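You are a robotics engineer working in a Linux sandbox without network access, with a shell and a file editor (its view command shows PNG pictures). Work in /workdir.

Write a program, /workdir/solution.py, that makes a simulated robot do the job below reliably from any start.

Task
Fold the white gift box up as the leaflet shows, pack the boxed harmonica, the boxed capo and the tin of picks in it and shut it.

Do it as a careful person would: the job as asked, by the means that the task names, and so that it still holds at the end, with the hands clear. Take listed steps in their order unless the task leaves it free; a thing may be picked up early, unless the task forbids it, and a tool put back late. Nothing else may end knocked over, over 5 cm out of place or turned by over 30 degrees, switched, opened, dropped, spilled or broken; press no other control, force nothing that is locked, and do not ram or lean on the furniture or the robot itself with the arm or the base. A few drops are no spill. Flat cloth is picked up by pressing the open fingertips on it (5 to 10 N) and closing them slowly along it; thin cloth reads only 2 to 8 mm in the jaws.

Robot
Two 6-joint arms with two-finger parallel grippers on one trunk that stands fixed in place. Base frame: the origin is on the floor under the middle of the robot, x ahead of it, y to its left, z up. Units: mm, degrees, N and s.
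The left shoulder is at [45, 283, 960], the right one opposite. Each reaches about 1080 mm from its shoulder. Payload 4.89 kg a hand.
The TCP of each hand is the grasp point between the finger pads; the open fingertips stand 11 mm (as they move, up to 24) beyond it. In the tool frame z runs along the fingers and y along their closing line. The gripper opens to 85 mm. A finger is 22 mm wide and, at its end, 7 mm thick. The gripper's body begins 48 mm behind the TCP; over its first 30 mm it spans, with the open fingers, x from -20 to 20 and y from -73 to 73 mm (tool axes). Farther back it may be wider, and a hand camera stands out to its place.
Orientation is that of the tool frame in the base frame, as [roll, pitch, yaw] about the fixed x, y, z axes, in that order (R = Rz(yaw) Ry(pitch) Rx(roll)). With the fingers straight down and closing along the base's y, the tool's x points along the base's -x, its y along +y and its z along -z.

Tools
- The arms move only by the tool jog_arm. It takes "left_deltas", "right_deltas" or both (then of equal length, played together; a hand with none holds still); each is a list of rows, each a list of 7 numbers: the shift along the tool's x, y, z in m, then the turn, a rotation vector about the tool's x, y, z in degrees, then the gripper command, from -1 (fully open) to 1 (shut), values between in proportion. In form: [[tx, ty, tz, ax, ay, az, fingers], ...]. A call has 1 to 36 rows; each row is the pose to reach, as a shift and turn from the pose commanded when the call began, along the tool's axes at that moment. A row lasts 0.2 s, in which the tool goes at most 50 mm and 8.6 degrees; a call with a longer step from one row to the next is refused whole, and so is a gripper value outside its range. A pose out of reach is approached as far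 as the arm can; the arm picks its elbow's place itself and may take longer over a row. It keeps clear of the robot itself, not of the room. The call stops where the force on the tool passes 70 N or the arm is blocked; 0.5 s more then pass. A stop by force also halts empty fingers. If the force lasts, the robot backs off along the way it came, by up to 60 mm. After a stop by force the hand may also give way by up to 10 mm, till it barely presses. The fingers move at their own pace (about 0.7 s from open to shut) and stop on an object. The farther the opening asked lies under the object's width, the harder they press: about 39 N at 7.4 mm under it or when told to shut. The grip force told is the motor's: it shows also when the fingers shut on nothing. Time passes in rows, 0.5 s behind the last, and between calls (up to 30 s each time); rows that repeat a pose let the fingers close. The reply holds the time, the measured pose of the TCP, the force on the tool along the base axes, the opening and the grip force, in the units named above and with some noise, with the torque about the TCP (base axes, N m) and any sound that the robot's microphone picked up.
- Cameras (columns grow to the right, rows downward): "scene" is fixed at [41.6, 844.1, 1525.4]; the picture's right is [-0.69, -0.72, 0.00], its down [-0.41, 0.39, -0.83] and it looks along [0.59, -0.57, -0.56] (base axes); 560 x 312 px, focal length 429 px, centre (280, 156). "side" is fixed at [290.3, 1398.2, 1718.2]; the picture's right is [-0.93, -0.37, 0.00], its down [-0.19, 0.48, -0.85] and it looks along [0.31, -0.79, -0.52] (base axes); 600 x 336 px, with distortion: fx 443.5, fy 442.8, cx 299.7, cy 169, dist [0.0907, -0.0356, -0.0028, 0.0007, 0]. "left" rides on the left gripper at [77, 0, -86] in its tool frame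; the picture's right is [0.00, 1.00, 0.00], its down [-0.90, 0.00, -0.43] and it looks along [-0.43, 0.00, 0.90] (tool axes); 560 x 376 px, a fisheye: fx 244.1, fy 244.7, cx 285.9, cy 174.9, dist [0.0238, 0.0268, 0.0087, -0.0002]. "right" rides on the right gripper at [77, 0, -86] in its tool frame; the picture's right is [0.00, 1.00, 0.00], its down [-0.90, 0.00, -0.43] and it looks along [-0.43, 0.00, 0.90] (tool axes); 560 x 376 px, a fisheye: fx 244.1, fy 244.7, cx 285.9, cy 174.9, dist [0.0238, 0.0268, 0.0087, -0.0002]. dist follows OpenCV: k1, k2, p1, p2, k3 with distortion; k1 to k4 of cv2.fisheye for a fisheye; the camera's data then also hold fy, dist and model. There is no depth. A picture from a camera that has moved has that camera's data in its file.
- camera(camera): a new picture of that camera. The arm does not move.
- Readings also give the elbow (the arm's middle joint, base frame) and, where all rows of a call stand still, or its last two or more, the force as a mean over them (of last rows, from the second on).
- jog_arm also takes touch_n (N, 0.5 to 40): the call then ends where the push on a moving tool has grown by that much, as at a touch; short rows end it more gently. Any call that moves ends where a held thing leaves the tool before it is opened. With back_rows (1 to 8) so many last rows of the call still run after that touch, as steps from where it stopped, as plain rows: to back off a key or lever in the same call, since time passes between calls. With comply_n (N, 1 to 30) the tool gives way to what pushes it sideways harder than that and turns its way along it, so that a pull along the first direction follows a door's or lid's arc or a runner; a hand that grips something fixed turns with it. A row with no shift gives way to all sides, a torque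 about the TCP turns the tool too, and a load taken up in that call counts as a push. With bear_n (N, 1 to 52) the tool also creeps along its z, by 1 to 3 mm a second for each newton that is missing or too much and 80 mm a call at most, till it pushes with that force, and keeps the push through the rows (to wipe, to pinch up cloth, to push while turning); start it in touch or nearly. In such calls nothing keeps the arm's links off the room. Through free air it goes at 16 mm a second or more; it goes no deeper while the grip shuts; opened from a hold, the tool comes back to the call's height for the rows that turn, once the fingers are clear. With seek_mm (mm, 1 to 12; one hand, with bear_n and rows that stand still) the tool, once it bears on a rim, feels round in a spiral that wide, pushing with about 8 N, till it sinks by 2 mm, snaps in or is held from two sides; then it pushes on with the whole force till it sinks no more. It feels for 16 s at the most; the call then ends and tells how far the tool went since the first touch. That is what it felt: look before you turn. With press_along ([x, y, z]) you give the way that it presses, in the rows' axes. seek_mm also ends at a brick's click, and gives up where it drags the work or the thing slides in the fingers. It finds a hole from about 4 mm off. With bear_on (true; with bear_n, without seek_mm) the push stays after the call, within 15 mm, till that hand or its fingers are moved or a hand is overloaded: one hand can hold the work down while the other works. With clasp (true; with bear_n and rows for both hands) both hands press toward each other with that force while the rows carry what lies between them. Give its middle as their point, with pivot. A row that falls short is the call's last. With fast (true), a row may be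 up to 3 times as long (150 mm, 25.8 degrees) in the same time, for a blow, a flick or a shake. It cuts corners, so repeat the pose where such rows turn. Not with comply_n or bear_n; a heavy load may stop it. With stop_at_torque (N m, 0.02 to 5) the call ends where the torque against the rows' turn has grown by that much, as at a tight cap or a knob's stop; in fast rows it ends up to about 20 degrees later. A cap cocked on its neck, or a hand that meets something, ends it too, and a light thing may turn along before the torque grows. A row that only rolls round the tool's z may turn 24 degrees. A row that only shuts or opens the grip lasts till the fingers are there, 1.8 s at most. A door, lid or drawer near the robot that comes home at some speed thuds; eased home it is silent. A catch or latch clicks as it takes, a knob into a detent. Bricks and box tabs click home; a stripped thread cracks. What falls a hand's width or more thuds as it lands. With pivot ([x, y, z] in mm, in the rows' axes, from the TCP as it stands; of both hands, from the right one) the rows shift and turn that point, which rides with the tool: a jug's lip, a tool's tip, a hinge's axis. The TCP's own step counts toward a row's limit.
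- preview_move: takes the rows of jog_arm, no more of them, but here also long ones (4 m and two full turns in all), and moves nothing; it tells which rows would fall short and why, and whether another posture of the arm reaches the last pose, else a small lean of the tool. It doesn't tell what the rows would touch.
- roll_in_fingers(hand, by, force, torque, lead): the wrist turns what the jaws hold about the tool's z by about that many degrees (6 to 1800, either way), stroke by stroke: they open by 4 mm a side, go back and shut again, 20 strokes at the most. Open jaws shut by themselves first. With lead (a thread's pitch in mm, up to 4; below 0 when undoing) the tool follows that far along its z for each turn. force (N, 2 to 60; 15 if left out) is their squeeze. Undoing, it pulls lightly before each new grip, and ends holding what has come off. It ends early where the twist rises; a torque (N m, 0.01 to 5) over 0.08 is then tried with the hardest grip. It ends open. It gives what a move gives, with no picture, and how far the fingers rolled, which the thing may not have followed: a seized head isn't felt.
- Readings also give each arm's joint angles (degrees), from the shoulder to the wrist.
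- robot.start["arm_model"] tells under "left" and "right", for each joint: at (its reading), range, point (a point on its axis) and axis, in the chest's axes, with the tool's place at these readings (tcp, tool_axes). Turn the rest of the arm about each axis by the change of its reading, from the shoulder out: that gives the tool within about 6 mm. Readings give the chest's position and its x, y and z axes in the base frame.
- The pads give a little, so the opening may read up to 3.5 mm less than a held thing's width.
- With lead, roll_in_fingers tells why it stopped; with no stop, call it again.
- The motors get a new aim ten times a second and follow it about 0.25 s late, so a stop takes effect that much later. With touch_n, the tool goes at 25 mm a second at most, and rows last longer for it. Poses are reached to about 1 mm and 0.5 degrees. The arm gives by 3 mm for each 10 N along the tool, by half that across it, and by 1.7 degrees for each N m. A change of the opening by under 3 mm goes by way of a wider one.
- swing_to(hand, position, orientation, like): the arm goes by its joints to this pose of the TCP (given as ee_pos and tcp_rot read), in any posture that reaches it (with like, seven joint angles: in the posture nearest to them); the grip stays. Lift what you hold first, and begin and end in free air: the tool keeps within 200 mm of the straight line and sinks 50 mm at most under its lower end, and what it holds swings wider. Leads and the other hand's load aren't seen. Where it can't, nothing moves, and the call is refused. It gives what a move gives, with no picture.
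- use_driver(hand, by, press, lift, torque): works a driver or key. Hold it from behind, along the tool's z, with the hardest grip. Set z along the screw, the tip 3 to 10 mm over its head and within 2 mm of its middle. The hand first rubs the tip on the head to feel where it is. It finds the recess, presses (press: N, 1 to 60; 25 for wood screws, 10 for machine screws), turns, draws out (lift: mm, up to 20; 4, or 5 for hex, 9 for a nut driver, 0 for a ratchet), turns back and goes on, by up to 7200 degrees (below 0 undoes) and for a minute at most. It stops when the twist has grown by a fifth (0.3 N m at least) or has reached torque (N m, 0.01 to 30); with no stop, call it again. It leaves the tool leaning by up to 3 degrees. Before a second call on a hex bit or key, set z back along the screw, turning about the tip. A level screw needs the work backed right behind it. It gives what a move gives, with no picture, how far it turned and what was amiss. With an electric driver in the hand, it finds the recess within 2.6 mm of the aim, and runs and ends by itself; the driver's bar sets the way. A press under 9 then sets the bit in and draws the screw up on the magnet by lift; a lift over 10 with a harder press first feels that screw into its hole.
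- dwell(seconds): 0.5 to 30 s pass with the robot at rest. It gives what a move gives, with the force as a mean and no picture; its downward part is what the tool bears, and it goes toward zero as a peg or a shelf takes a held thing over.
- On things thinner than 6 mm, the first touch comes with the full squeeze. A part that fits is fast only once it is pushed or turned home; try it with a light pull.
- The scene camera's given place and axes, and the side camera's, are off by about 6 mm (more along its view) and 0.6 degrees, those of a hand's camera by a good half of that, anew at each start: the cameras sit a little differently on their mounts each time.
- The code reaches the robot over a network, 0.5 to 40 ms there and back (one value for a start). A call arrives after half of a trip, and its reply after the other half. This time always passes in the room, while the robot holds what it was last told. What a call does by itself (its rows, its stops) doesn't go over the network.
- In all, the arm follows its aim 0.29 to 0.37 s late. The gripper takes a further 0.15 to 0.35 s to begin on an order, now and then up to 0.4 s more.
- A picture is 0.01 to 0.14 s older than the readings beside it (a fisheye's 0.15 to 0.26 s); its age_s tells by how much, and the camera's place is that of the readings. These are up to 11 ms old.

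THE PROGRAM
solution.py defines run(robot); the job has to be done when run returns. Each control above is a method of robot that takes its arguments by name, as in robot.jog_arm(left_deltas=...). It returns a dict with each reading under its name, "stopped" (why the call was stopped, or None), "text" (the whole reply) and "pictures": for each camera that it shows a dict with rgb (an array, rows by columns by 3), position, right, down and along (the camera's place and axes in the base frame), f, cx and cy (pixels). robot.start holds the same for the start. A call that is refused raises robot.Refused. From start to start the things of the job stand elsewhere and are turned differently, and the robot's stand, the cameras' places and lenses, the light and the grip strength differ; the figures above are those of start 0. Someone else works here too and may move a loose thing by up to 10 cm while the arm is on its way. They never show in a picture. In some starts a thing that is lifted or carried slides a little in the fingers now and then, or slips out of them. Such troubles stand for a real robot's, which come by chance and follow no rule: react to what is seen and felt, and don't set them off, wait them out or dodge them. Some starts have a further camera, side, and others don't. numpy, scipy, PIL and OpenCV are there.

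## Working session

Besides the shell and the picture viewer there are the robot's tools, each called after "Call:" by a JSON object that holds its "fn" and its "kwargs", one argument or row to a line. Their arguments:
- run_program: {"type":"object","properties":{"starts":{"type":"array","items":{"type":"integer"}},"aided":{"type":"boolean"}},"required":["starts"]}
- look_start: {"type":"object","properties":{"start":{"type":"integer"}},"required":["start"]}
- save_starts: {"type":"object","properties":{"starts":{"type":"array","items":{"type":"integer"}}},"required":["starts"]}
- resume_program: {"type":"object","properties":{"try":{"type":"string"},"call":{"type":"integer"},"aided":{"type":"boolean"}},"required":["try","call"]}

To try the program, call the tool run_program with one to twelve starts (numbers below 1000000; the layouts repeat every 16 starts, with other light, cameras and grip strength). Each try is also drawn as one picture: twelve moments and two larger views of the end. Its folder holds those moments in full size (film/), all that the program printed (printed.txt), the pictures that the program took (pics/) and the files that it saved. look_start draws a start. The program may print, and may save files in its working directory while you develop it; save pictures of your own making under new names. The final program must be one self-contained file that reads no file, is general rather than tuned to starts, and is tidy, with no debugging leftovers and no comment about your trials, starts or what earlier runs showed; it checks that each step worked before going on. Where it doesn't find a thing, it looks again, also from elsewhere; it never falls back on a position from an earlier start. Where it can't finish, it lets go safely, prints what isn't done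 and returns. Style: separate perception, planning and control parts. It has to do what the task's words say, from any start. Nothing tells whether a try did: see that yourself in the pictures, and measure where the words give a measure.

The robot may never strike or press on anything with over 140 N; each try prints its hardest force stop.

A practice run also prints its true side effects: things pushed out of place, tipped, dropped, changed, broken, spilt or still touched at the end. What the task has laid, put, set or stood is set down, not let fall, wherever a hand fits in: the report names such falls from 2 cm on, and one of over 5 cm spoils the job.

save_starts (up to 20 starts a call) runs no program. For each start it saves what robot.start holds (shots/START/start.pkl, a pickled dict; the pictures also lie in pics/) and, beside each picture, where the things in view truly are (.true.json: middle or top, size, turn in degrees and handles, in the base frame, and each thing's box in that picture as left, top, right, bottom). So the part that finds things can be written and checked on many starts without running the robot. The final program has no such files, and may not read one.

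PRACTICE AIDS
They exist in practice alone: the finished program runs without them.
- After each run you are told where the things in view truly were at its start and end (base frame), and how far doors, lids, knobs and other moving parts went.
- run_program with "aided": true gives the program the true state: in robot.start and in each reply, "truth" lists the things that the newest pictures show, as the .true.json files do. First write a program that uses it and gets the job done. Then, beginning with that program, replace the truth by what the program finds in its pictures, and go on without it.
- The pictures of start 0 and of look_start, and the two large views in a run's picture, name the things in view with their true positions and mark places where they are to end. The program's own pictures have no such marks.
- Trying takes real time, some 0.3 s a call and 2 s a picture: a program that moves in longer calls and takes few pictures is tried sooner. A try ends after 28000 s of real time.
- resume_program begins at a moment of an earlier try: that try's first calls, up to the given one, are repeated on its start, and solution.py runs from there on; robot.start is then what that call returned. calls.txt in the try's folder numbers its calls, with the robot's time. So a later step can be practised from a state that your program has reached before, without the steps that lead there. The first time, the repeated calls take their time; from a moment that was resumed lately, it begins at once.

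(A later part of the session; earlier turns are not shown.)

Call:
{"fn": "run_program", "kwargs": {
  "starts": [63,64,65,66,67,68,69,70,71,72,73,74],
  "aided": false
}}

```text
start 63: the program ran to its end; ended at 582 s after 250 calls; force stops 0; side effects: none; picture: runs/079_start63/film.png
truly, at the start (base frame, mm): white gift box middle [744.0, -63.0, 741.0], turned -24.0 degrees; boxed harmonica middle [667.0, 449.0, 750.0], turned 3.0 degrees; white gift box inside top [745.0, -61.0, 743.0], turned -24.0 degrees; boxed capo middle [636.0, -407.0, 749.0], turned 30.0 degrees; tin of picks middle [624.0, 325.0, 748.0], turned -91.0 degrees; white gift box inner wall middle [674.0, -220.0, 741.0], turned to -0.0 degrees (shut 90.0, open 0.0); white gift box wall top middle [686.0, -194.0, 741.0], turned to -0.0 degrees (shut 90.0, open 0.0); white gift box front wall middle [698.0, -166.0, 741.0], turned to -0.0 degrees (shut 90.0, open 0.0); white gift box left front ear middle [600.0, -121.0, 741.0], turned to -0.0 degrees (shut 90.0, open 0.0); white gift box right front ear middle [797.0, -210.0, 741.0], turned to -0.0 degrees (shut 90.0, open 0.0); white gift box left side middle [646.0, -19.0, 741.0], turned to -0.0 degrees (shut 90.0, open 0.0); white gift box left lid wing middle [747.0, 182.0, 741.0], turned to 0.0 degrees (shut 90.0, open 0.0); white gift box right side middle [843.0, -107.0, 741.0], turned to -0.0 degrees (shut 90.0, open 0.0); white gift box left back ear middle [692.0, 84.0, 741.0], turned to 0.0 degrees (shut 90.0, open 0.0); white gift box lid middle [835.0, 139.0, 741.0], turned to 0.0 degrees (shut 90.0, open 0.0)
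truly, at the end (base frame, mm): white gift box middle [678.0, -100.0, 741.0], turned 2.0 degrees; boxed harmonica middle [667.0, 449.0, 750.0], turned 3.0 degrees; white gift box inside top [678.0, -99.0, 743.0], turned 2.0 degrees; boxed capo middle [636.0, -407.0, 749.0], turned 30.0 degrees; tin of picks middle [682.0, 204.0, 748.0], turned -92.0 degrees; white gift box lid flap middle [666.0, 183.0, 853.0], turned to 64.8 degrees (shut 90.0, open 0.0); white gift box wall top middle [681.0, -184.0, 795.0], turned to 79.0 degrees (shut 90.0, open 0.0); white gift box right lid wing middle [744.0, 107.0, 817.0], turned to 95.0 degrees (shut 90.0, open 0.0); white gift box lid middle [669.0, 109.0, 796.0], turned to 1.8 degrees (shut 90.0, open 0.0); white gift box left lid wing middle [594.0, 100.0, 817.0], turned to 94.5 degrees (shut 90.0, open 0.0); white gift box front wall middle [681.0, -187.0, 768.0], turned to 89.6 degrees (shut 90.0, open 0.0); white gift box inner wall middle [681.0, -180.0, 770.0], turned to 100.1 degrees (shut 90.0, open 0.0); white gift box left front ear middle [628.0, -186.0, 769.0], turned to 89.6 degrees (shut 90.0, open 0.0); white gift box right front ear middle [734.0, -181.0, 769.0], turned to 89.6 degrees (shut 90.0, open 0.0); white gift box left side middle [596.0, -104.0, 768.0], turned to 88.7 degrees (shut 90.0, open 0.0); white gift box right side middle [760.0, -97.0, 768.0], turned to 88.7 degrees (shut 90.0, open 0.0)
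truly, parts that move: white gift box inner wall turns from 90 (shut) to 0 (open) degrees: -0 at the start, -0 to 124.4 on the way, 100.1 at the end; white gift box wall top turns from 90 (shut) to 0 (open) degrees: -0 at the start, -0 to 80.8 on the way, 79 at the end; white gift box front wall turns from 90 (shut) to 0 (open) degrees: -0 at the start, -0.1 to 90.5 on the way, 89.6 at the end; white gift box left front ear turns from 90 (shut) to 0 (open) degrees: -0 at the start, -41.7 to 156.1 on the way, 89.6 at the end; white gift box right front ear turns from 90 (shut) to 0 (open) degrees: -0 at the start, -27.9 to 158.6 on the way, 89.6 at the end; white gift box left side turns from 90 (shut) to 0 (open) degrees: -0 at the start, -0 to 150 on the way, 88.7 at the end; white gift box left lid wing turns from 90 (shut) to 0 (open) degrees: 0 at the start, 0 to 166.2 on the way, 94.5 at the end; white gift box right side turns from 90 (shut) to 0 (open) degrees: -0 at the start, -0 to 146.6 on the way, 88.7 at the end
Stopped: the tin of picks cannot be picked up. Not done: packing, shutting the lid.

start 64: the program ran to its end; ended at 731 s after 291 calls; force stops 0; side effects: none; picture: runs/079_start64/film.png
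truly, at the start (base frame, mm): white gift box middle [833.0, -120.0, 741.0], turned 37.0 degrees; boxed harmonica middle [766.0, 389.0, 750.0], turned 127.0 degrees; white gift box inside top [832.0, -118.0, 743.0], turned 37.0 degrees; boxed capo middle [803.0, -343.0, 749.0], turned -118.0 degrees; tin of picks middle [919.0, 384.0, 748.0], turned 149.0 degrees; white gift box lid flap middle [637.0, 139.0, 741.0], turned to -0.0 degrees (shut 90.0, open 0.0); white gift box right lid wing middle [775.0, 119.0, 741.0], turned to 0.0 degrees (shut 90.0, open 0.0); white gift box left back ear middle [679.0, -95.0, 741.0], turned to 0.0 degrees (shut 90.0, open 0.0); white gift box lid middle [700.0, 57.0, 741.0], turned to -0.0 degrees (shut 90.0, open 0.0); white gift box left lid wing middle [620.0, 1.0, 741.0], turned to 0.0 degrees (shut 90.0, open 0.0); white gift box left side middle [747.0, -185.0, 741.0], turned to -0.0 degrees (shut 90.0, open 0.0); white gift box right back ear middle [851.0, 35.0, 741.0], turned to 0.0 degrees (shut 90.0, open 0.0); white gift box back wall middle [765.0, -29.0, 741.0], turned to -0.0 degrees (shut 90.0, open 0.0); white gift box left front ear middle [815.0, -274.0, 741.0], turned to -0.0 degrees (shut 90.0, open 0.0)
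truly, at the end (base frame, mm): white gift box middle [776.0, -75.0, 741.0], turned 0.0 degrees; boxed harmonica middle [749.0, -75.0, 753.0], turned -3.0 degrees; white gift box inside top [776.0, -73.0, 743.0], turned 0.0 degrees; boxed capo middle [802.0, -101.0, 752.0], turned 0.0 degrees; tin of picks middle [795.0, -32.0, 751.0], turned 180.0 degrees; white gift box wall top middle [776.0, -159.0, 795.0], turned to 79.3 degrees (shut 90.0, open 0.0); white gift box left front ear middle [723.0, -158.0, 768.0], turned to 89.6 degrees (shut 90.0, open 0.0); white gift box front wall middle [776.0, -162.0, 768.0], turned to 89.6 degrees (shut 90.0, open 0.0); white gift box inner wall middle [776.0, -155.0, 770.0], turned to 99.7 degrees (shut 90.0, open 0.0); white gift box lid flap middle [776.0, -151.0, 766.0], turned to 86.4 degrees (shut 90.0, open 0.0); white gift box right front ear middle [828.0, -159.0, 768.0], turned to 89.6 degrees (shut 90.0, open 0.0); white gift box lid middle [776.0, -69.0, 791.0], turned to 93.6 degrees (shut 90.0, open 0.0); white gift box left lid wing middle [700.0, -71.0, 771.0], turned to 93.7 degrees (shut 90.0, open 0.0); white gift box left side middle [694.0, -75.0, 768.0], turned to 89.6 degrees (shut 90.0, open 0.0); white gift box right lid wing middle [852.0, -72.0, 771.0], turned to 94.0 degrees (shut 90.0, open 0.0); white gift box right side middle [858.0, -76.0, 768.0], turned to 89.6 degrees (shut 90.0, open 0.0)
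truly, parts that move: white gift box lid flap turns from 90 (shut) to 0 (open) degrees: -0 at the start, -0 to 128.3 on the way, 86.4 at the end; white gift box right lid wing turns from 90 (shut) to 0 (open) degrees: 0 at the start, 0 to 165.4 on the way, 94 at the end; white gift box left back ear turns from 90 (shut) to 0 (open) degrees: 0 at the start, -27.9 to 156.1 on the way, 89.5 at the end; white gift box lid turns from 90 (shut) to 0 (open) degrees: -0 at the start, -0.5 to 93.6 on the way, 93.6 at the end; white gift box left lid wing turns from 90 (shut) to 0 (open) degrees: 0 at the start, -0.5 to 164.7 on the way, 93.7 at the end; white gift box left side turns from 90 (shut) to 0 (open) degrees: -0 at the start, -0 to 146.8 on the way, 89.6 at the end; white gift box right back ear turns from 90 (shut) to 0 (open) degrees: 0 at the start, -27.9 to 155.1 on the way, 89.5 at the end; white gift box back wall turns from 90 (shut) to 0 (open) degrees: -0 at the start, -0 to 90.5 on the way, 88.7 at the end
The box is folded, packed and shut.

start 65: the program ran to its end; ended at 747 s after 301 calls; force stops 0; side effects: none; picture: runs/079_start65/film.png
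truly, at the start (base frame, mm): white gift box middle [846.0, -147.0, 741.0], turned 13.0 degrees; boxed harmonica middle [789.0, 303.0, 750.0], turned 168.0 degrees; white gift box inside top [846.0, -146.0, 743.0], turned 13.0 degrees; boxed capo middle [898.0, -417.0, 749.0], turned -103.0 degrees; tin of picks middle [912.0, 454.0, 748.0], turned -70.0 degrees; white gift box left front ear middle [766.0, -282.0, 741.0], turned to -0.0 degrees (shut 90.0, open 0.0); white gift box left side middle [741.0, -172.0, 741.0], turned to -0.0 degrees (shut 90.0, open 0.0); white gift box front wall middle [872.0, -258.0, 741.0], turned to -0.0 degrees (shut 90.0, open 0.0); white gift box wall top middle [879.0, -287.0, 741.0], turned to -0.0 degrees (shut 90.0, open 0.0); white gift box inner wall middle [885.0, -316.0, 741.0], turned to -0.0 degrees (shut 90.0, open 0.0); white gift box left back ear middle [715.0, -62.0, 741.0], turned to 0.0 degrees (shut 90.0, open 0.0); white gift box back wall middle [820.0, -37.0, 741.0], turned to -0.0 degrees (shut 90.0, open 0.0); white gift box lid flap middle [772.0, 169.0, 741.0], turned to -0.0 degrees (shut 90.0, open 0.0); white gift box left lid wing middle [700.0, 49.0, 741.0], turned to 0.0 degrees (shut 90.0, open 0.0); white gift box right front ear middle [977.0, -233.0, 741.0], turned to -0.0 degrees (shut 90.0, open 0.0); white gift box right side middle [951.0, -123.0, 741.0], turned to -0.0 degrees (shut 90.0, open 0.0)
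truly, at the end (base frame, mm): white gift box middle [827.0, -78.0, 741.0], turned -1.0 degrees; boxed harmonica middle [798.0, -78.0, 753.0], turned 177.0 degrees; white gift box inside top [827.0, -76.0, 743.0], turned -1.0 degrees; tin of picks middle [849.0, -33.0, 751.0], turned -91.0 degrees; white gift box wall top middle [826.0, -162.0, 795.0], turned to 79.4 degrees (shut 90.0, open 0.0); white gift box left front ear middle [774.0, -161.0, 768.0], turned to 89.6 degrees (shut 90.0, open 0.0); white gift box front wall middle [826.0, -165.0, 768.0], turned to 89.6 degrees (shut 90.0, open 0.0); white gift box inner wall middle [826.0, -158.0, 770.0], turned to 99.7 degrees (shut 90.0, open 0.0); white gift box lid flap middle [826.0, -154.0, 766.0], turned to 86.5 degrees (shut 90.0, open 0.0); white gift box left side middle [746.0, -77.0, 768.0], turned to 89.6 degrees (shut 90.0, open 0.0); white gift box left lid wing middle [753.0, -73.0, 771.0], turned to 95.8 degrees (shut 90.0, open 0.0); white gift box lid middle [828.0, -72.0, 791.0], turned to 93.5 degrees (shut 90.0, open 0.0); white gift box right front ear middle [878.0, -162.0, 768.0], turned to 89.6 degrees (shut 90.0, open 0.0); white gift box right lid wing middle [903.0, -76.0, 771.0], turned to 94.9 degrees (shut 90.0, open 0.0); white gift box left back ear middle [777.0, 6.0, 768.0], turned to 89.5 degrees (shut 90.0, open 0.0); white gift box right side middle [909.0, -80.0, 768.0], turned to 89.6 degrees (shut 90.0, open 0.0)
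truly, parts that move: white gift box left front ear turns from 90 (shut) to 0 (open) degrees: -0 at the start, -33.2 to 155.9 on the way, 89.6 at the end; white gift box left side turns from 90 (shut) to 0 (open) degrees: -0 at the start, -0 to 147.9 on the way, 89.6 at the end; white gift box front wall turns from 90 (shut) to 0 (open) degrees: -0 at the start, -0.1 to 90.5 on the way, 89.6 at the end; white gift box wall top turns from 90 (shut) to 0 (open) degrees: -0 at the start, -0 to 81.3 on the way, 79.4 at the end; white gift box inner wall turns from 90 (shut) to 0 (open) degrees: -0 at the start, -0 to 123.6 on the way, 99.7 at the end; white gift box left back ear turns from 90 (shut) to 0 (open) degrees: 0 at the start, -33.2 to 155.2 on the way, 89.5 at the end; white gift box back wall turns from 90 (shut) to 0 (open) degrees: -0 at the start, -0 to 90.5 on the way, 88.8 at the end; white gift box lid flap turns from 90 (shut) to 0 (open) degrees: -0 at the start, -0 to 128.5 on the way, 86.5 at the end
The box is folded, packed and shut.

start 66: the program ran to its end; ended at 523 s after 235 calls; force stops 0; side effects: none; picture: runs/079_start66/film.png
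truly, at the start (base frame, mm): white gift box middle [757.0, -132.0, 741.0], turned 5.0 degrees; boxed harmonica middle [740.0, 423.0, 750.0], turned -166.0 degrees; white gift box inside top [756.0, -130.0, 743.0], turned 5.0 degrees; boxed capo middle [777.0, -374.0, 749.0], turned 135.0 degrees; tin of picks middle [921.0, 388.0, 748.0], turned 145.0 degrees; white gift box left lid wing middle [639.0, 83.0, 741.0], turned to 0.0 degrees (shut 90.0, open 0.0); white gift box lid flap middle [727.0, 192.0, 741.0], turned to -0.0 degrees (shut 90.0, open 0.0); white gift box lid middle [736.0, 89.0, 741.0], turned to 0.0 degrees (shut 90.0, open 0.0); white gift box left front ear middle [659.0, -254.0, 741.0], turned to -0.0 degrees (shut 90.0, open 0.0); white gift box left side middle [649.0, -142.0, 741.0], turned to 0.0 degrees (shut 90.0, open 0.0); white gift box left back ear middle [639.0, -30.0, 741.0], turned to 0.0 degrees (shut 90.0, open 0.0); white gift box right lid wing middle [833.0, 101.0, 741.0], turned to 0.0 degrees (shut 90.0, open 0.0); white gift box back wall middle [746.0, -19.0, 741.0], turned to -0.0 degrees (shut 90.0, open 0.0); white gift box front wall middle [767.0, -245.0, 741.0], turned to -0.0 degrees (shut 90.0, open 0.0); white gift box wall top middle [770.0, -274.0, 741.0], turned to -0.0 degrees (shut 90.0, open 0.0); white gift box inner wall middle [773.0, -304.0, 741.0], turned to -0.0 degrees (shut 90.0, open 0.0)
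truly, at the end (base frame, mm): white gift box middle [727.0, -77.0, 741.0], turned -1.0 degrees; boxed harmonica middle [740.0, 423.0, 750.0], turned -166.0 degrees; white gift box inside top [727.0, -76.0, 743.0], turned -1.0 degrees; boxed capo middle [798.0, -405.0, 749.0], turned 135.0 degrees; tin of picks middle [921.0, 388.0, 748.0], turned 145.0 degrees; white gift box inner wall middle [724.0, -244.0, 759.0], turned to 32.5 degrees (shut 90.0, open 0.0); white gift box left front ear middle [671.0, -162.0, 770.0], turned to 84.3 degrees (shut 90.0, open 0.0); white gift box right front ear middle [780.0, -165.0, 771.0], turned to 84.4 degrees (shut 90.0, open 0.0); white gift box lid flap middle [735.0, 247.0, 742.0], turned to 0.1 degrees (shut 90.0, open 0.0); white gift box wall top middle [724.0, -220.0, 742.0], turned to 5.5 degrees (shut 90.0, open 0.0); white gift box front wall middle [725.0, -191.0, 742.0], turned to 0.4 degrees (shut 90.0, open 0.0); white gift box lid middle [733.0, 144.0, 742.0], turned to -0.1 degrees (shut 90.0, open 0.0); white gift box left lid wing middle [635.0, 150.0, 742.0], turned to -0.0 degrees (shut 90.0, open 0.0); white gift box left side middle [644.0, -75.0, 768.0], turned to 85.5 degrees (shut 90.0, open 0.0); white gift box right side middle [811.0, -79.0, 768.0], turned to 84.6 degrees (shut 90.0, open 0.0); white gift box right lid wing middle [830.0, 145.0, 742.0], turned to -0.0 degrees (shut 90.0, open 0.0)
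truly, parts that move: white gift box left lid wing turns from 90 (shut) to 0 (open) degrees: 0 at the start, 0 to 0 on the way, -0 at the end; white gift box lid flap turns from 90 (shut) to 0 (open) degrees: -0 at the start, -0 to 0.1 on the way, 0.1 at the end; white gift box lid turns from 90 (shut) to 0 (open) degrees: 0 at the start, -0.5 to 0 on the way, -0.1 at the end; white gift box left front ear turns from 90 (shut) to 0 (open) degrees: -0 at the start, -27.9 to 158.5 on the way, 84.3 at the end; white gift box left side turns from 90 (shut) to 0 (open) degrees: 0 at the start, 0 to 146.6 on the way, 85.5 at the end; white gift box left back ear turns from 90 (shut) to 0 (open) degrees: 0 at the start, -27.9 to 0.1 on the way, -13 at the end; white gift box right lid wing turns from 90 (shut) to 0 (open) degrees: 0 at the start, 0 to 0 on the way, -0 at the end; white gift box back wall turns from 90 (shut) to 0 (open) degrees: -0 at the start, -0 to 0.5 on the way, 0.1 at the end
Stopped: the tabs of the front wall do not catch. Not done: the front wall, the back ears, the back wall, the wings and the flap, packing, shutting the lid.

start 67: the program ran to its end; ended at 724 s after 300 calls; force stops 0; side effects: none; picture: runs/079_start67/film.png
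truly, at the start (base frame, mm): white gift box middle [755.0, -102.0, 741.0], turned 2.0 degrees; boxed harmonica middle [786.0, 318.0, 750.0], turned -90.0 degrees; white gift box inside top [755.0, -100.0, 743.0], turned 2.0 degrees; boxed capo middle [643.0, -340.0, 749.0], turned 12.0 degrees; tin of picks middle [680.0, 300.0, 748.0], turned 13.0 degrees; white gift box left front ear middle [650.0, -217.0, 741.0], turned to -0.0 degrees (shut 90.0, open 0.0); white gift box wall top middle [759.0, -245.0, 741.0], turned to -0.0 degrees (shut 90.0, open 0.0); white gift box inner wall middle [760.0, -274.0, 741.0], turned to -0.0 degrees (shut 90.0, open 0.0); white gift box front wall middle [758.0, -215.0, 741.0], turned to -0.0 degrees (shut 90.0, open 0.0); white gift box left lid wing middle [651.0, 120.0, 741.0], turned to 0.0 degrees (shut 90.0, open 0.0); white gift box left side middle [647.0, -105.0, 741.0], turned to -0.0 degrees (shut 90.0, open 0.0); white gift box lid flap middle [746.0, 223.0, 741.0], turned to -0.0 degrees (shut 90.0, open 0.0); white gift box lid middle [749.0, 119.0, 741.0], turned to 0.0 degrees (shut 90.0, open 0.0); white gift box left back ear middle [644.0, 8.0, 741.0], turned to 0.0 degrees (shut 90.0, open 0.0); white gift box right front ear middle [866.0, -211.0, 741.0], turned to -0.0 degrees (shut 90.0, open 0.0); white gift box back wall middle [752.0, 11.0, 741.0], turned to -0.0 degrees (shut 90.0, open 0.0)
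truly, at the end (base frame, mm): white gift box middle [673.0, -80.0, 741.0], turned -1.0 degrees; white gift box inside top [673.0, -79.0, 743.0], turned -1.0 degrees; boxed capo middle [699.0, -109.0, 752.0], turned -1.0 degrees; white gift box wall top middle [672.0, -164.0, 795.0], turned to 78.3 degrees (shut 90.0, open 0.0); white gift box front wall middle [672.0, -167.0, 768.0], turned to 89.6 degrees (shut 90.0, open 0.0); white gift box inner wall middle [672.0, -160.0, 770.0], turned to 100.7 degrees (shut 90.0, open 0.0); white gift box right front ear middle [725.0, -164.0, 768.0], turned to 89.6 degrees (shut 90.0, open 0.0); white gift box left front ear middle [620.0, -163.0, 768.0], turned to 89.6 degrees (shut 90.0, open 0.0); white gift box lid flap middle [672.0, -155.0, 766.0], turned to 85.3 degrees (shut 90.0, open 0.0); white gift box lid middle [673.0, -73.0, 791.0], turned to 94.5 degrees (shut 90.0, open 0.0); white gift box right lid wing middle [749.0, -77.0, 770.0], turned to 94.3 degrees (shut 90.0, open 0.0); white gift box left lid wing middle [598.0, -75.0, 770.0], turned to 94.8 degrees (shut 90.0, open 0.0); white gift box right side middle [755.0, -81.0, 768.0], turned to 89.7 degrees (shut 90.0, open 0.0); white gift box left side middle [592.0, -79.0, 768.0], turned to 89.7 degrees (shut 90.0, open 0.0); white gift box back wall middle [675.0, 7.0, 768.0], turned to 87.8 degrees (shut 90.0, open 0.0); white gift box left back ear middle [622.0, 4.0, 768.0], turned to 89.5 degrees (shut 90.0, open 0.0)
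truly, parts that move: white gift box left front ear turns from 90 (shut) to 0 (open) degrees: -0 at the start, -35.6 to 155.6 on the way, 89.6 at the end; white gift box wall top turns from 90 (shut) to 0 (open) degrees: -0 at the start, -0 to 80.4 on the way, 78.3 at the end; white gift box inner wall turns from 90 (shut) to 0 (open) degrees: -0 at the start, -0 to 124.9 on the way, 100.7 at the end; white gift box front wall turns from 90 (shut) to 0 (open) degrees: -0 at the start, -0.1 to 90.5 on the way, 89.6 at the end; white gift box left lid wing turns from 90 (shut) to 0 (open) degrees: 0 at the start, 0 to 166.7 on the way, 94.8 at the end; white gift box left side turns from 90 (shut) to 0 (open) degrees: -0 at the start, -0 to 148.5 on the way, 89.7 at the end; white gift box lid flap turns from 90 (shut) to 0 (open) degrees: -0 at the start, -0 to 130.6 on the way, 85.3 at the end; white gift box lid turns from 90 (shut) to 0 (open) degrees: 0 at the start, -0.5 to 94.5 on the way, 94.5 at the end
The box is folded, packed and shut.

start 68: the program ran to its end; ended at 697 s after 270 calls; force stops 0; side effects: none; picture: runs/079_start68/film.png
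truly, at the start (base frame, mm): white gift box middle [801.0, -156.0, 741.0], turned -7.0 degrees; boxed harmonica middle [715.0, 382.0, 750.0], turned 169.0 degrees; white gift box inside top [801.0, -154.0, 743.0], turned -7.0 degrees; boxed capo middle [801.0, -462.0, 749.0], turned 113.0 degrees; tin of picks middle [926.0, 396.0, 748.0], turned 33.0 degrees; white gift box left front ear middle [680.0, -255.0, 741.0], turned to -0.0 degrees (shut 90.0, open 0.0); white gift box left side middle [693.0, -143.0, 741.0], turned to -0.0 degrees (shut 90.0, open 0.0); white gift box wall top middle [784.0, -298.0, 741.0], turned to -0.0 degrees (shut 90.0, open 0.0); white gift box inner wall middle [781.0, -327.0, 741.0], turned to -0.0 degrees (shut 90.0, open 0.0); white gift box left lid wing middle [730.0, 79.0, 741.0], turned to 0.0 degrees (shut 90.0, open 0.0); white gift box front wall middle [787.0, -269.0, 741.0], turned to -0.0 degrees (shut 90.0, open 0.0); white gift box left back ear middle [707.0, -32.0, 741.0], turned to 0.0 degrees (shut 90.0, open 0.0); white gift box lid flap middle [839.0, 166.0, 741.0], turned to -0.0 degrees (shut 90.0, open 0.0); white gift box lid middle [827.0, 64.0, 741.0], turned to 0.0 degrees (shut 90.0, open 0.0); white gift box right front ear middle [895.0, -280.0, 741.0], turned to -0.0 degrees (shut 90.0, open 0.0); white gift box back wall middle [814.0, -44.0, 741.0], turned to -0.0 degrees (shut 90.0, open 0.0)
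truly, at the end (base frame, mm): white gift box middle [774.0, -80.0, 741.0], turned 0.0 degrees; boxed harmonica middle [745.0, -75.0, 753.0], turned 177.0 degrees; white gift box inside top [774.0, -78.0, 743.0], turned 0.0 degrees; boxed capo middle [797.0, -109.0, 752.0], turned 180.0 degrees; tin of picks middle [794.0, -34.0, 751.0], turned -91.0 degrees; white gift box wall top middle [774.0, -163.0, 795.0], turned to 79.9 degrees (shut 90.0, open 0.0); white gift box left front ear middle [722.0, -163.0, 768.0], turned to 89.6 degrees (shut 90.0, open 0.0); white gift box front wall middle [774.0, -167.0, 768.0], turned to 89.6 degrees (shut 90.0, open 0.0); white gift box inner wall middle [774.0, -160.0, 770.0], turned to 99.2 degrees (shut 90.0, open 0.0); white gift box lid flap middle [774.0, -156.0, 766.0], turned to 86.7 degrees (shut 90.0, open 0.0); white gift box right front ear middle [826.0, -164.0, 768.0], turned to 89.6 degrees (shut 90.0, open 0.0); white gift box lid middle [774.0, -74.0, 791.0], turned to 93.4 degrees (shut 90.0, open 0.0); white gift box left lid wing middle [700.0, -76.0, 771.0], turned to 95.7 degrees (shut 90.0, open 0.0); white gift box left side middle [693.0, -80.0, 768.0], turned to 89.6 degrees (shut 90.0, open 0.0); white gift box right lid wing middle [851.0, -77.0, 770.0], turned to 92.4 degrees (shut 90.0, open 0.0); white gift box right side middle [856.0, -80.0, 768.0], turned to 89.6 degrees (shut 90.0, open 0.0)
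truly, parts that move: white gift box left front ear turns from 90 (shut) to 0 (open) degrees: -0 at the start, -32.5 to 158.8 on the way, 89.6 at the end; white gift box left side turns from 90 (shut) to 0 (open) degrees: -0 at the start, -0 to 147.7 on the way, 89.6 at the end; white gift box wall top turns from 90 (shut) to 0 (open) degrees: -0 at the start, -0 to 80.8 on the way, 79.9 at the end; white gift box inner wall turns from 90 (shut) to 0 (open) degrees: -0 at the start, -0 to 124.1 on the way, 99.2 at the end; white gift box left lid wing turns from 90 (shut) to 0 (open) degrees: 0 at the start, 0 to 168.1 on the way, 95.7 at the end; white gift box front wall turns from 90 (shut) to 0 (open) degrees: -0 at the start, -0.1 to 90.5 on the way, 89.6 at the end; white gift box left back ear turns from 90 (shut) to 0 (open) degrees: 0 at the start, -32.4 to 158.8 on the way, 89.5 at the end; white gift box lid flap turns from 90 (shut) to 0 (open) degrees: -0 at the start, -0 to 130.8 on the way, 86.7 at the end
The box is folded, packed and shut.

start 69: the program ran to its end; ended at 706 s after 288 calls; force stops 0; side effects: none; picture: runs/079_start69/film.png
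truly, at the start (base frame, mm): white gift box middle [774.0, -118.0, 741.0], turned 0.0 degrees; boxed harmonica middle [674.0, 309.0, 750.0], turned 19.0 degrees; white gift box inside top [774.0, -116.0, 743.0], turned 0.0 degrees; boxed capo middle [728.0, -374.0, 749.0], turned -173.0 degrees; tin of picks middle [794.0, 473.0, 748.0], turned -106.0 degrees; white gift box left front ear middle [666.0, -230.0, 741.0], turned to -0.0 degrees (shut 90.0, open 0.0); white gift box left side middle [666.0, -117.0, 741.0], turned to -0.0 degrees (shut 90.0, open 0.0); white gift box wall top middle [773.0, -261.0, 741.0], turned to -0.0 degrees (shut 90.0, open 0.0); white gift box inner wall middle [773.0, -291.0, 741.0], turned to -0.0 degrees (shut 90.0, open 0.0); white gift box front wall middle [774.0, -231.0, 741.0], turned to -0.0 degrees (shut 90.0, open 0.0); white gift box left lid wing middle [678.0, 107.0, 741.0], turned to 0.0 degrees (shut 90.0, open 0.0); white gift box lid flap middle [777.0, 207.0, 741.0], turned to -0.0 degrees (shut 90.0, open 0.0); white gift box left back ear middle [667.0, -5.0, 741.0], turned to 0.0 degrees (shut 90.0, open 0.0); white gift box lid middle [776.0, 103.0, 741.0], turned to 0.0 degrees (shut 90.0, open 0.0)
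truly, at the end (base frame, mm): white gift box middle [722.0, -79.0, 741.0], turned 0.0 degrees; boxed harmonica middle [694.0, -78.0, 753.0], turned 0.0 degrees; white gift box inside top [722.0, -77.0, 743.0], turned 0.0 degrees; boxed capo middle [748.0, -108.0, 752.0], turned 180.0 degrees; tin of picks middle [742.0, -36.0, 751.0], turned -90.0 degrees; white gift box wall top middle [722.0, -163.0, 795.0], turned to 78.5 degrees (shut 90.0, open 0.0); white gift box front wall middle [722.0, -166.0, 768.0], turned to 89.6 degrees (shut 90.0, open 0.0); white gift box inner wall middle [722.0, -159.0, 770.0], turned to 100.6 degrees (shut 90.0, open 0.0); white gift box left front ear middle [670.0, -163.0, 768.0], turned to 89.6 degrees (shut 90.0, open 0.0); white gift box lid flap middle [722.0, -155.0, 766.0], turned to 86.5 degrees (shut 90.0, open 0.0); white gift box right front ear middle [774.0, -162.0, 768.0], turned to 89.6 degrees (shut 90.0, open 0.0); white gift box lid middle [722.0, -73.0, 791.0], turned to 93.5 degrees (shut 90.0, open 0.0); white gift box left lid wing middle [646.0, -76.0, 770.0], turned to 93.4 degrees (shut 90.0, open 0.0); white gift box left side middle [640.0, -79.0, 768.0], turned to 89.6 degrees (shut 90.0, open 0.0); white gift box right lid wing middle [797.0, -76.0, 771.0], turned to 94.6 degrees (shut 90.0, open 0.0); white gift box right side middle [804.0, -79.0, 768.0], turned to 89.6 degrees (shut 90.0, open 0.0)
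truly, parts that move: white gift box left front ear turns from 90 (shut) to 0 (open) degrees: -0 at the start, -27.9 to 156.1 on the way, 89.6 at the end; white gift box left side turns from 90 (shut) to 0 (open) degrees: -0 at the start, -0 to 146.8 on the way, 89.6 at the end; white gift box wall top turns from 90 (shut) to 0 (open) degrees: -0 at the start, -0 to 80.9 on the way, 78.5 at the end; white gift box inner wall turns from 90 (shut) to 0 (open) degrees: -0 at the start, -0 to 124.1 on the way, 100.6 at the end; white gift box front wall turns from 90 (shut) to 0 (open) degrees: -0 at the start, -0.1 to 90.5 on the way, 89.6 at the end; white gift box left lid wing turns from 90 (shut) to 0 (open) degrees: 0 at the start, 0 to 164.4 on the way, 93.4 at the end; white gift box lid flap turns from 90 (shut) to 0 (open) degrees: -0 at the start, -0 to 127.5 on the way, 86.5 at the end; white gift box left back ear turns from 90 (shut) to 0 (open) degrees: 0 at the start, -27.9 to 157.8 on the way, 89.5 at the end
The box is folded, packed and shut.

start 70: the program ran to its end; ended at 703 s after 279 calls; force stops 0; side effects: none; picture: runs/079_start70/film.png
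truly, at the start (base frame, mm): white gift box middle [758.0, -11.0, 741.0], turned -9.0 degrees; boxed harmonica middle [866.0, 397.0, 750.0], turned -177.0 degrees; white gift box inside top [758.0, -9.0, 743.0], turned -9.0 degrees; boxed capo middle [812.0, -314.0, 749.0], turned -139.0 degrees; tin of picks middle [770.0, 479.0, 748.0], turned -150.0 degrees; white gift box lid flap middle [807.0, 310.0, 741.0], turned to -0.0 degrees (shut 90.0, open 0.0); white gift box left lid wing middle [695.0, 226.0, 741.0], turned to 0.0 degrees (shut 90.0, open 0.0); white gift box lid middle [791.0, 208.0, 741.0], turned to 0.0 degrees (shut 90.0, open 0.0); white gift box left front ear middle [635.0, -106.0, 741.0], turned to -0.0 degrees (shut 90.0, open 0.0); white gift box right lid wing middle [888.0, 197.0, 741.0], turned to 0.0 degrees (shut 90.0, open 0.0); white gift box left back ear middle [668.0, 117.0, 741.0], turned to 0.0 degrees (shut 90.0, open 0.0); white gift box left side middle [651.0, 6.0, 741.0], turned to -0.0 degrees (shut 90.0, open 0.0); white gift box back wall middle [775.0, 101.0, 741.0], turned to -0.0 degrees (shut 90.0, open 0.0); white gift box wall top middle [737.0, -152.0, 741.0], turned to -0.0 degrees (shut 90.0, open 0.0); white gift box inner wall middle [732.0, -181.0, 741.0], turned to -0.0 degrees (shut 90.0, open 0.0); white gift box front wall middle [741.0, -123.0, 741.0], turned to -0.0 degrees (shut 90.0, open 0.0)
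truly, at the end (base frame, mm): white gift box middle [678.0, -56.0, 741.0], turned -1.0 degrees; boxed harmonica middle [651.0, -54.0, 753.0], turned 178.0 degrees; white gift box inside top [678.0, -54.0, 743.0], turned -1.0 degrees; boxed capo middle [703.0, -86.0, 752.0], turned 180.0 degrees; tin of picks middle [699.0, -11.0, 751.0], turned 89.0 degrees; white gift box wall top middle [677.0, -139.0, 795.0], turned to 78.5 degrees (shut 90.0, open 0.0); white gift box front wall middle [677.0, -142.0, 768.0], turned to 89.6 degrees (shut 90.0, open 0.0); white gift box inner wall middle [677.0, -135.0, 770.0], turned to 100.6 degrees (shut 90.0, open 0.0); white gift box right front ear middle [729.0, -140.0, 768.0], turned to 89.6 degrees (shut 90.0, open 0.0); white gift box left front ear middle [625.0, -138.0, 768.0], turned to 89.6 degrees (shut 90.0, open 0.0); white gift box lid flap middle [677.0, -131.0, 766.0], turned to 85.3 degrees (shut 90.0, open 0.0); white gift box lid middle [678.0, -48.0, 791.0], turned to 94.5 degrees (shut 90.0, open 0.0); white gift box right lid wing middle [754.0, -52.0, 770.0], turned to 93.3 degrees (shut 90.0, open 0.0); white gift box left lid wing middle [602.0, -50.0, 770.0], turned to 94.7 degrees (shut 90.0, open 0.0); white gift box right side middle [759.0, -56.0, 768.0], turned to 89.7 degrees (shut 90.0, open 0.0); white gift box left side middle [596.0, -55.0, 768.0], turned to 89.7 degrees (shut 90.0, open 0.0)
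truly, parts that move: white gift box lid flap turns from 90 (shut) to 0 (open) degrees: -0 at the start, -0 to 129.7 on the way, 85.3 at the end; white gift box left lid wing turns from 90 (shut) to 0 (open) degrees: 0 at the start, 0 to 167.2 on the way, 94.7 at the end; white gift box lid turns from 90 (shut) to 0 (open) degrees: 0 at the start, -0.5 to 94.5 on the way, 94.5 at the end; white gift box left front ear turns from 90 (shut) to 0 (open) degrees: -0 at the start, -31.7 to 156.4 on the way, 89.6 at the end; white gift box right lid wing turns from 90 (shut) to 0 (open) degrees: 0 at the start, 0 to 164.6 on the way, 93.3 at the end; white gift box left back ear turns from 90 (shut) to 0 (open) degrees: 0 at the start, -31.6 to 157.4 on the way, 89.8 at the end; white gift box left side turns from 90 (shut) to 0 (open) degrees: -0 at the start, -0 to 147.4 on the way, 89.7 at the end; white gift box back wall turns from 90 (shut) to 0 (open) degrees: -0 at the start, -0 to 90.5 on the way, 87.8 at the end
The box is folded, packed and shut.

start 71: the program ran to its end; ended at 719 s after 284 calls; force stops 0; side effects: none; picture: runs/079_start71/film.png
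truly, at the start (base frame, mm): white gift box middle [749.0, -28.0, 741.0], turned -1.0 degrees; boxed harmonica middle [735.0, 454.0, 750.0], turned 16.0 degrees; white gift box inside top [749.0, -26.0, 743.0], turned -1.0 degrees; boxed capo middle [690.0, -362.0, 749.0], turned -20.0 degrees; tin of picks middle [602.0, 396.0, 748.0], turned -149.0 degrees; white gift box left lid wing middle [656.0, 199.0, 741.0], turned to 0.0 degrees (shut 90.0, open 0.0); white gift box left front ear middle [639.0, -138.0, 741.0], turned to -0.0 degrees (shut 90.0, open 0.0); white gift box lid flap middle [756.0, 297.0, 741.0], turned to -0.0 degrees (shut 90.0, open 0.0); white gift box lid middle [754.0, 193.0, 741.0], turned to 0.0 degrees (shut 90.0, open 0.0); white gift box left side middle [641.0, -26.0, 741.0], turned to -0.0 degrees (shut 90.0, open 0.0); white gift box left back ear middle [644.0, 87.0, 741.0], turned to 0.0 degrees (shut 90.0, open 0.0); white gift box front wall middle [747.0, -141.0, 741.0], turned to -0.0 degrees (shut 90.0, open 0.0); white gift box wall top middle [746.0, -171.0, 741.0], turned to -0.0 degrees (shut 90.0, open 0.0); white gift box inner wall middle [746.0, -200.0, 741.0], turned to -0.0 degrees (shut 90.0, open 0.0); white gift box right lid wing middle [852.0, 195.0, 741.0], turned to 0.0 degrees (shut 90.0, open 0.0); white gift box back wall middle [752.0, 85.0, 741.0], turned to -0.0 degrees (shut 90.0, open 0.0)
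truly, at the end (base frame, mm): white gift box middle [671.0, -79.0, 741.0], turned 0.0 degrees; boxed harmonica middle [642.0, -78.0, 753.0], turned -3.0 degrees; white gift box inside top [671.0, -78.0, 743.0], turned 0.0 degrees; boxed capo middle [695.0, -106.0, 752.0], turned 0.0 degrees; tin of picks middle [691.0, -35.0, 751.0], turned 90.0 degrees; white gift box wall top middle [670.0, -163.0, 795.0], turned to 79.5 degrees (shut 90.0, open 0.0); white gift box front wall middle [670.0, -166.0, 768.0], turned to 89.6 degrees (shut 90.0, open 0.0); white gift box inner wall middle [670.0, -159.0, 770.0], turned to 99.6 degrees (shut 90.0, open 0.0); white gift box lid flap middle [670.0, -155.0, 768.0], turned to 87.3 degrees (shut 90.0, open 0.0); white gift box right front ear middle [723.0, -163.0, 768.0], turned to 89.6 degrees (shut 90.0, open 0.0); white gift box left front ear middle [618.0, -162.0, 768.0], turned to 89.6 degrees (shut 90.0, open 0.0); white gift box lid middle [671.0, -73.0, 792.0], turned to 92.7 degrees (shut 90.0, open 0.0); white gift box right lid wing middle [746.0, -77.0, 771.0], turned to 95.5 degrees (shut 90.0, open 0.0); white gift box left lid wing middle [596.0, -76.0, 771.0], turned to 95.2 degrees (shut 90.0, open 0.0); white gift box right side middle [753.0, -80.0, 768.0], turned to 89.5 degrees (shut 90.0, open 0.0); white gift box left side middle [589.0, -79.0, 768.0], turned to 89.5 degrees (shut 90.0, open 0.0)
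truly, parts that move: white gift box left lid wing turns from 90 (shut) to 0 (open) degrees: 0 at the start, 0 to 167.5 on the way, 95.2 at the end; white gift box left front ear turns from 90 (shut) to 0 (open) degrees: -0 at the start, -46.2 to 157.5 on the way, 89.6 at the end; white gift box lid flap turns from 90 (shut) to 0 (open) degrees: -0 at the start, -0 to 129.8 on the way, 87.3 at the end; white gift box lid turns from 90 (shut) to 0 (open) degrees: 0 at the start, -0.5 to 92.7 on the way, 92.7 at the end; white gift box left side turns from 90 (shut) to 0 (open) degrees: -0 at the start, -0 to 151.1 on the way, 89.5 at the end; white gift box left back ear turns from 90 (shut) to 0 (open) degrees: 0 at the start, -46.1 to 154 on the way, 89.5 at the end; white gift box front wall turns from 90 (shut) to 0 (open) degrees: -0 at the start, -0.1 to 90.5 on the way, 89.6 at the end; white gift box wall top turns from 90 (shut) to 0 (open) degrees: -0 at the start, -0 to 81.1 on the way, 79.5 at the end
The box is folded, packed and shut.

start 72: the program ran to its end; ended at 851 s after 343 calls; force stops 0; side effects: none; picture: runs/079_start72/film.png
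truly, at the start (base frame, mm): white gift box middle [799.0, -13.0, 741.0], turned 12.0 degrees; boxed harmonica middle [806.0, 431.0, 750.0], turned -96.0 degrees; white gift box inside top [799.0, -11.0, 743.0], turned 12.0 degrees; boxed capo middle [717.0, -306.0, 749.0], turned -84.0 degrees; tin of picks middle [668.0, 430.0, 748.0], turned -38.0 degrees; white gift box lid flap middle [732.0, 305.0, 741.0], turned to -0.0 degrees (shut 90.0, open 0.0); white gift box left lid wing middle [657.0, 187.0, 741.0], turned to 0.0 degrees (shut 90.0, open 0.0); white gift box lid middle [754.0, 204.0, 741.0], turned to 0.0 degrees (shut 90.0, open 0.0); white gift box left front ear middle [716.0, -145.0, 741.0], turned to -0.0 degrees (shut 90.0, open 0.0); white gift box left back ear middle [670.0, 75.0, 741.0], turned to 0.0 degrees (shut 90.0, open 0.0); white gift box left side middle [693.0, -35.0, 741.0], turned to -0.0 degrees (shut 90.0, open 0.0); white gift box right lid wing middle [848.0, 227.0, 741.0], turned to 0.0 degrees (shut 90.0, open 0.0); white gift box back wall middle [776.0, 98.0, 741.0], turned to -0.0 degrees (shut 90.0, open 0.0); white gift box front wall middle [822.0, -124.0, 741.0], turned to -0.0 degrees (shut 90.0, open 0.0); white gift box wall top middle [828.0, -153.0, 741.0], turned to -0.0 degrees (shut 90.0, open 0.0); white gift box inner wall middle [834.0, -182.0, 741.0], turned to -0.0 degrees (shut 90.0, open 0.0)
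truly, at the end (base frame, mm): white gift box middle [726.0, -86.0, 741.0], turned -1.0 degrees; boxed harmonica middle [699.0, -86.0, 753.0], turned 178.0 degrees; white gift box inside top [727.0, -85.0, 743.0], turned -1.0 degrees; boxed capo middle [753.0, -116.0, 752.0], turned -2.0 degrees; tin of picks middle [745.0, -44.0, 751.0], turned -1.0 degrees; white gift box wall top middle [725.0, -170.0, 795.0], turned to 78.5 degrees (shut 90.0, open 0.0); white gift box front wall middle [725.0, -173.0, 768.0], turned to 89.6 degrees (shut 90.0, open 0.0); white gift box inner wall middle [725.0, -166.0, 770.0], turned to 100.6 degrees (shut 90.0, open 0.0); white gift box left front ear middle [672.0, -169.0, 768.0], turned to 89.6 degrees (shut 90.0, open 0.0); white gift box lid flap middle [725.0, -162.0, 766.0], turned to 86.4 degrees (shut 90.0, open 0.0); white gift box right front ear middle [777.0, -171.0, 768.0], turned to 89.6 degrees (shut 90.0, open 0.0); white gift box lid middle [727.0, -80.0, 791.0], turned to 93.6 degrees (shut 90.0, open 0.0); white gift box left lid wing middle [651.0, -81.0, 771.0], turned to 94.2 degrees (shut 90.0, open 0.0); white gift box left side middle [645.0, -85.0, 768.0], turned to 89.6 degrees (shut 90.0, open 0.0); white gift box right lid wing middle [803.0, -84.0, 771.0], turned to 92.7 degrees (shut 90.0, open 0.0); white gift box right side middle [808.0, -88.0, 768.0], turned to 89.6 degrees (shut 90.0, open 0.0)
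truly, parts that move: white gift box lid flap turns from 90 (shut) to 0 (open) degrees: -0 at the start, -0.1 to 125.9 on the way, 86.4 at the end; white gift box left lid wing turns from 90 (shut) to 0 (open) degrees: 0 at the start, 0 to 165.9 on the way, 94.2 at the end; white gift box lid turns from 90 (shut) to 0 (open) degrees: 0 at the start, -0.5 to 93.6 on the way, 93.6 at the end; white gift box left front ear turns from 90 (shut) to 0 (open) degrees: -0 at the start, -27.9 to 158.8 on the way, 89.6 at the end; white gift box left back ear turns from 90 (shut) to 0 (open) degrees: 0 at the start, -27.9 to 156.3 on the way, 89.6 at the end; white gift box left side turns from 90 (shut) to 0 (open) degrees: -0 at the start, -0 to 146.2 on the way, 89.6 at the end; white gift box right lid wing turns from 90 (shut) to 0 (open) degrees: 0 at the start, 0 to 163.5 on the way, 92.7 at the end; white gift box back wall turns from 90 (shut) to 0 (open) degrees: -0 at the start, -0 to 90.5 on the way, 88.6 at the end
The box is folded, packed and shut.

start 73: the program ran to its end; ended at 701 s after 270 calls; force stops 0; side effects: none; picture: runs/079_start73/film.png
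truly, at the start (base frame, mm): white gift box middle [833.0, -132.0, 741.0], turned 30.0 degrees; boxed harmonica middle [859.0, 341.0, 750.0], turned -8.0 degrees; white gift box inside top [832.0, -130.0, 743.0], turned 30.0 degrees; boxed capo middle [858.0, -412.0, 749.0], turned 130.0 degrees; tin of picks middle [937.0, 338.0, 748.0], turned -2.0 degrees; white gift box lid flap middle [671.0, 150.0, 741.0], turned to -0.0 degrees (shut 90.0, open 0.0); white gift box left back ear middle [683.0, -88.0, 741.0], turned to 0.0 degrees (shut 90.0, open 0.0); white gift box left side middle [739.0, -186.0, 741.0], turned to -0.0 degrees (shut 90.0, open 0.0); white gift box left lid wing middle [636.0, 14.0, 741.0], turned to 0.0 degrees (shut 90.0, open 0.0); white gift box lid middle [723.0, 60.0, 741.0], turned to -0.0 degrees (shut 90.0, open 0.0); white gift box right lid wing middle [805.0, 112.0, 741.0], turned to 0.0 degrees (shut 90.0, open 0.0); white gift box left front ear middle [795.0, -283.0, 741.0], turned to -0.0 degrees (shut 90.0, open 0.0); white gift box back wall middle [776.0, -34.0, 741.0], turned to -0.0 degrees (shut 90.0, open 0.0)
truly, at the end (base frame, mm): white gift box middle [774.0, -73.0, 741.0], turned -1.0 degrees; boxed harmonica middle [746.0, -71.0, 753.0], turned -1.0 degrees; white gift box inside top [775.0, -71.0, 743.0], turned -1.0 degrees; boxed capo middle [799.0, -100.0, 752.0], turned 179.0 degrees; tin of picks middle [795.0, -26.0, 751.0], turned -91.0 degrees; white gift box wall top middle [773.0, -156.0, 795.0], turned to 80.5 degrees (shut 90.0, open 0.0); white gift box left front ear middle [721.0, -156.0, 768.0], turned to 89.6 degrees (shut 90.0, open 0.0); white gift box front wall middle [773.0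, -160.0, 768.0], turned to 89.5 degrees (shut 90.0, open 0.0); white gift box inner wall middle [773.0, -153.0, 769.0], turned to 98.7 degrees (shut 90.0, open 0.0); white gift box lid flap middle [773.0, -149.0, 766.0], turned to 86.5 degrees (shut 90.0, open 0.0); white gift box right front ear middle [826.0, -157.0, 768.0], turned to 89.6 degrees (shut 90.0, open 0.0); white gift box lid middle [775.0, -67.0, 791.0], turned to 93.5 degrees (shut 90.0, open 0.0); white gift box left lid wing middle [699.0, -68.0, 770.0], turned to 94.2 degrees (shut 90.0, open 0.0); white gift box left side middle [693.0, -72.0, 768.0], turned to 89.8 degrees (shut 90.0, open 0.0); white gift box right lid wing middle [850.0, -71.0, 770.0], turned to 93.7 degrees (shut 90.0, open 0.0); white gift box right side middle [856.0, -74.0, 768.0], turned to 89.6 degrees (shut 90.0, open 0.0)
truly, parts that move: white gift box lid flap turns from 90 (shut) to 0 (open) degrees: -0 at the start, -0 to 131.5 on the way, 86.5 at the end; white gift box left back ear turns from 90 (shut) to 0 (open) degrees: 0 at the start, -41 to 157 on the way, 89.5 at the end; white gift box left side turns from 90 (shut) to 0 (open) degrees: -0 at the start, -0 to 149.8 on the way, 89.8 at the end; white gift box left lid wing turns from 90 (shut) to 0 (open) degrees: 0 at the start, -0.1 to 166.1 on the way, 94.2 at the end; white gift box lid turns from 90 (shut) to 0 (open) degrees: -0 at the start, -0.5 to 93.5 on the way, 93.5 at the end; white gift box right lid wing turns from 90 (shut) to 0 (open) degrees: 0 at the start, 0 to 165 on the way, 93.7 at the end; white gift box left front ear turns from 90 (shut) to 0 (open) degrees: -0 at the start, -41 to 156.2 on the way, 89.6 at the end; white gift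 box back wall turns from 90 (shut) to 0 (open) degrees: -0 at the start, -0 to 90.5 on the way, 88.8 at the end
The box is folded, packed and shut.

start 74: the program ran to its end; ended at 725 s after 277 calls; force stops 0; side effects: none; picture: runs/079_start74/film.png
truly, at the start (base frame, mm): white gift box middle [753.0, -176.0, 741.0], turned -14.0 degrees; boxed harmonica middle [745.0, 370.0, 750.0], turned 90.0 degrees; white gift box inside top [754.0, -175.0, 743.0], turned -14.0 degrees; boxed capo middle [724.0, -469.0, 749.0], turned -179.0 degrees; tin of picks middle [614.0, 300.0, 748.0], turned 21.0 degrees; white gift box wall top middle [718.0, -315.0, 741.0], turned to -0.0 degrees (shut 90.0, open 0.0); white gift box front wall middle [725.0, -286.0, 741.0], turned to -0.0 degrees (shut 90.0, open 0.0); white gift box inner wall middle [711.0, -343.0, 741.0], turned to -0.0 degrees (shut 90.0, open 0.0); white gift box left lid wing middle [714.0, 66.0, 741.0], turned to 0.0 degrees (shut 90.0, open 0.0); white gift box left front ear middle [621.0, -259.0, 741.0], turned to -0.0 degrees (shut 90.0, open 0.0); white gift box right front ear middle [830.0, -312.0, 741.0], turned to -0.0 degrees (shut 90.0, open 0.0); white gift box left side middle [649.0, -149.0, 741.0], turned to -0.0 degrees (shut 90.0, open 0.0); white gift box lid flap middle [834.0, 138.0, 741.0], turned to -0.0 degrees (shut 90.0, open 0.0); white gift box left back ear middle [676.0, -40.0, 741.0], turned to 0.0 degrees (shut 90.0, open 0.0); white gift box right side middle [858.0, -203.0, 741.0], turned to -0.0 degrees (shut 90.0, open 0.0); white gift box lid middle [808.0, 38.0, 741.0], turned to 0.0 degrees (shut 90.0, open 0.0)
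truly, at the end (base frame, mm): white gift box middle [675.0, -110.0, 741.0], turned 0.0 degrees; boxed harmonica middle [649.0, -110.0, 753.0], turned -1.0 degrees; boxed capo middle [702.0, -139.0, 752.0], turned 179.0 degrees; tin of picks middle [696.0, -64.0, 751.0], turned -90.0 degrees; white gift box wall top middle [675.0, -194.0, 795.0], turned to 79.4 degrees (shut 90.0, open 0.0); white gift box front wall middle [675.0, -197.0, 768.0], turned to 89.6 degrees (shut 90.0, open 0.0); white gift box inner wall middle [675.0, -190.0, 770.0], turned to 99.7 degrees (shut 90.0, open 0.0); white gift box lid flap middle [675.0, -186.0, 766.0], turned to 86.8 degrees (shut 90.0, open 0.0); white gift box right front ear middle [727.0, -194.0, 768.0], turned to 89.6 degrees (shut 90.0, open 0.0); white gift box left front ear middle [622.0, -193.0, 768.0], turned to 89.6 degrees (shut 90.0, open 0.0); white gift box lid middle [675.0, -104.0, 791.0], turned to 93.3 degrees (shut 90.0, open 0.0); white gift box right lid wing middle [751.0, -108.0, 770.0], turned to 94.0 degrees (shut 90.0, open 0.0); white gift box left lid wing middle [600.0, -106.0, 771.0], turned to 95.5 degrees (shut 90.0, open 0.0); white gift box right side middle [757.0, -111.0, 768.0], turned to 89.5 degrees (shut 90.0, open 0.0); white gift box left side middle [594.0, -110.0, 768.0], turned to 89.5 degrees (shut 90.0, open 0.0); white gift box back wall middle [676.0, -23.0, 768.0], turned to 89.1 degrees (shut 90.0, open 0.0)
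truly, parts that move: white gift box wall top turns from 90 (shut) to 0 (open) degrees: -0 at the start, -0 to 81.5 on the way, 79.4 at the end; white gift box front wall turns from 90 (shut) to 0 (open) degrees: -0 at the start, -0.1 to 90.5 on the way, 89.6 at the end; white gift box inner wall turns from 90 (shut) to 0 (open) degrees: -0 at the start, -0 to 124.2 on the way, 99.7 at the end; white gift box left lid wing turns from 90 (shut) to 0 (open) degrees: 0 at the start, 0 to 167.8 on the way, 95.5 at the end; white gift box left front ear turns from 90 (shut) to 0 (open) degrees: -0 at the start, -35.5 to 154.1 on the way, 89.6 at the end; white gift box right front ear turns from 90 (shut) to 0 (open) degrees: -0 at the start, -26.7 to 158.9 on the way, 89.6 at the end; white gift box left side turns from 90 (shut) to 0 (open) degrees: -0 at the start, -0 to 148.5 on the way, 89.5 at the end; white gift box lid flap turns from 90 (shut) to 0 (open) degrees: -0 at the start, -0 to 129.7 on the way, 86.8 at the end
The box is folded, packed and shut.
```

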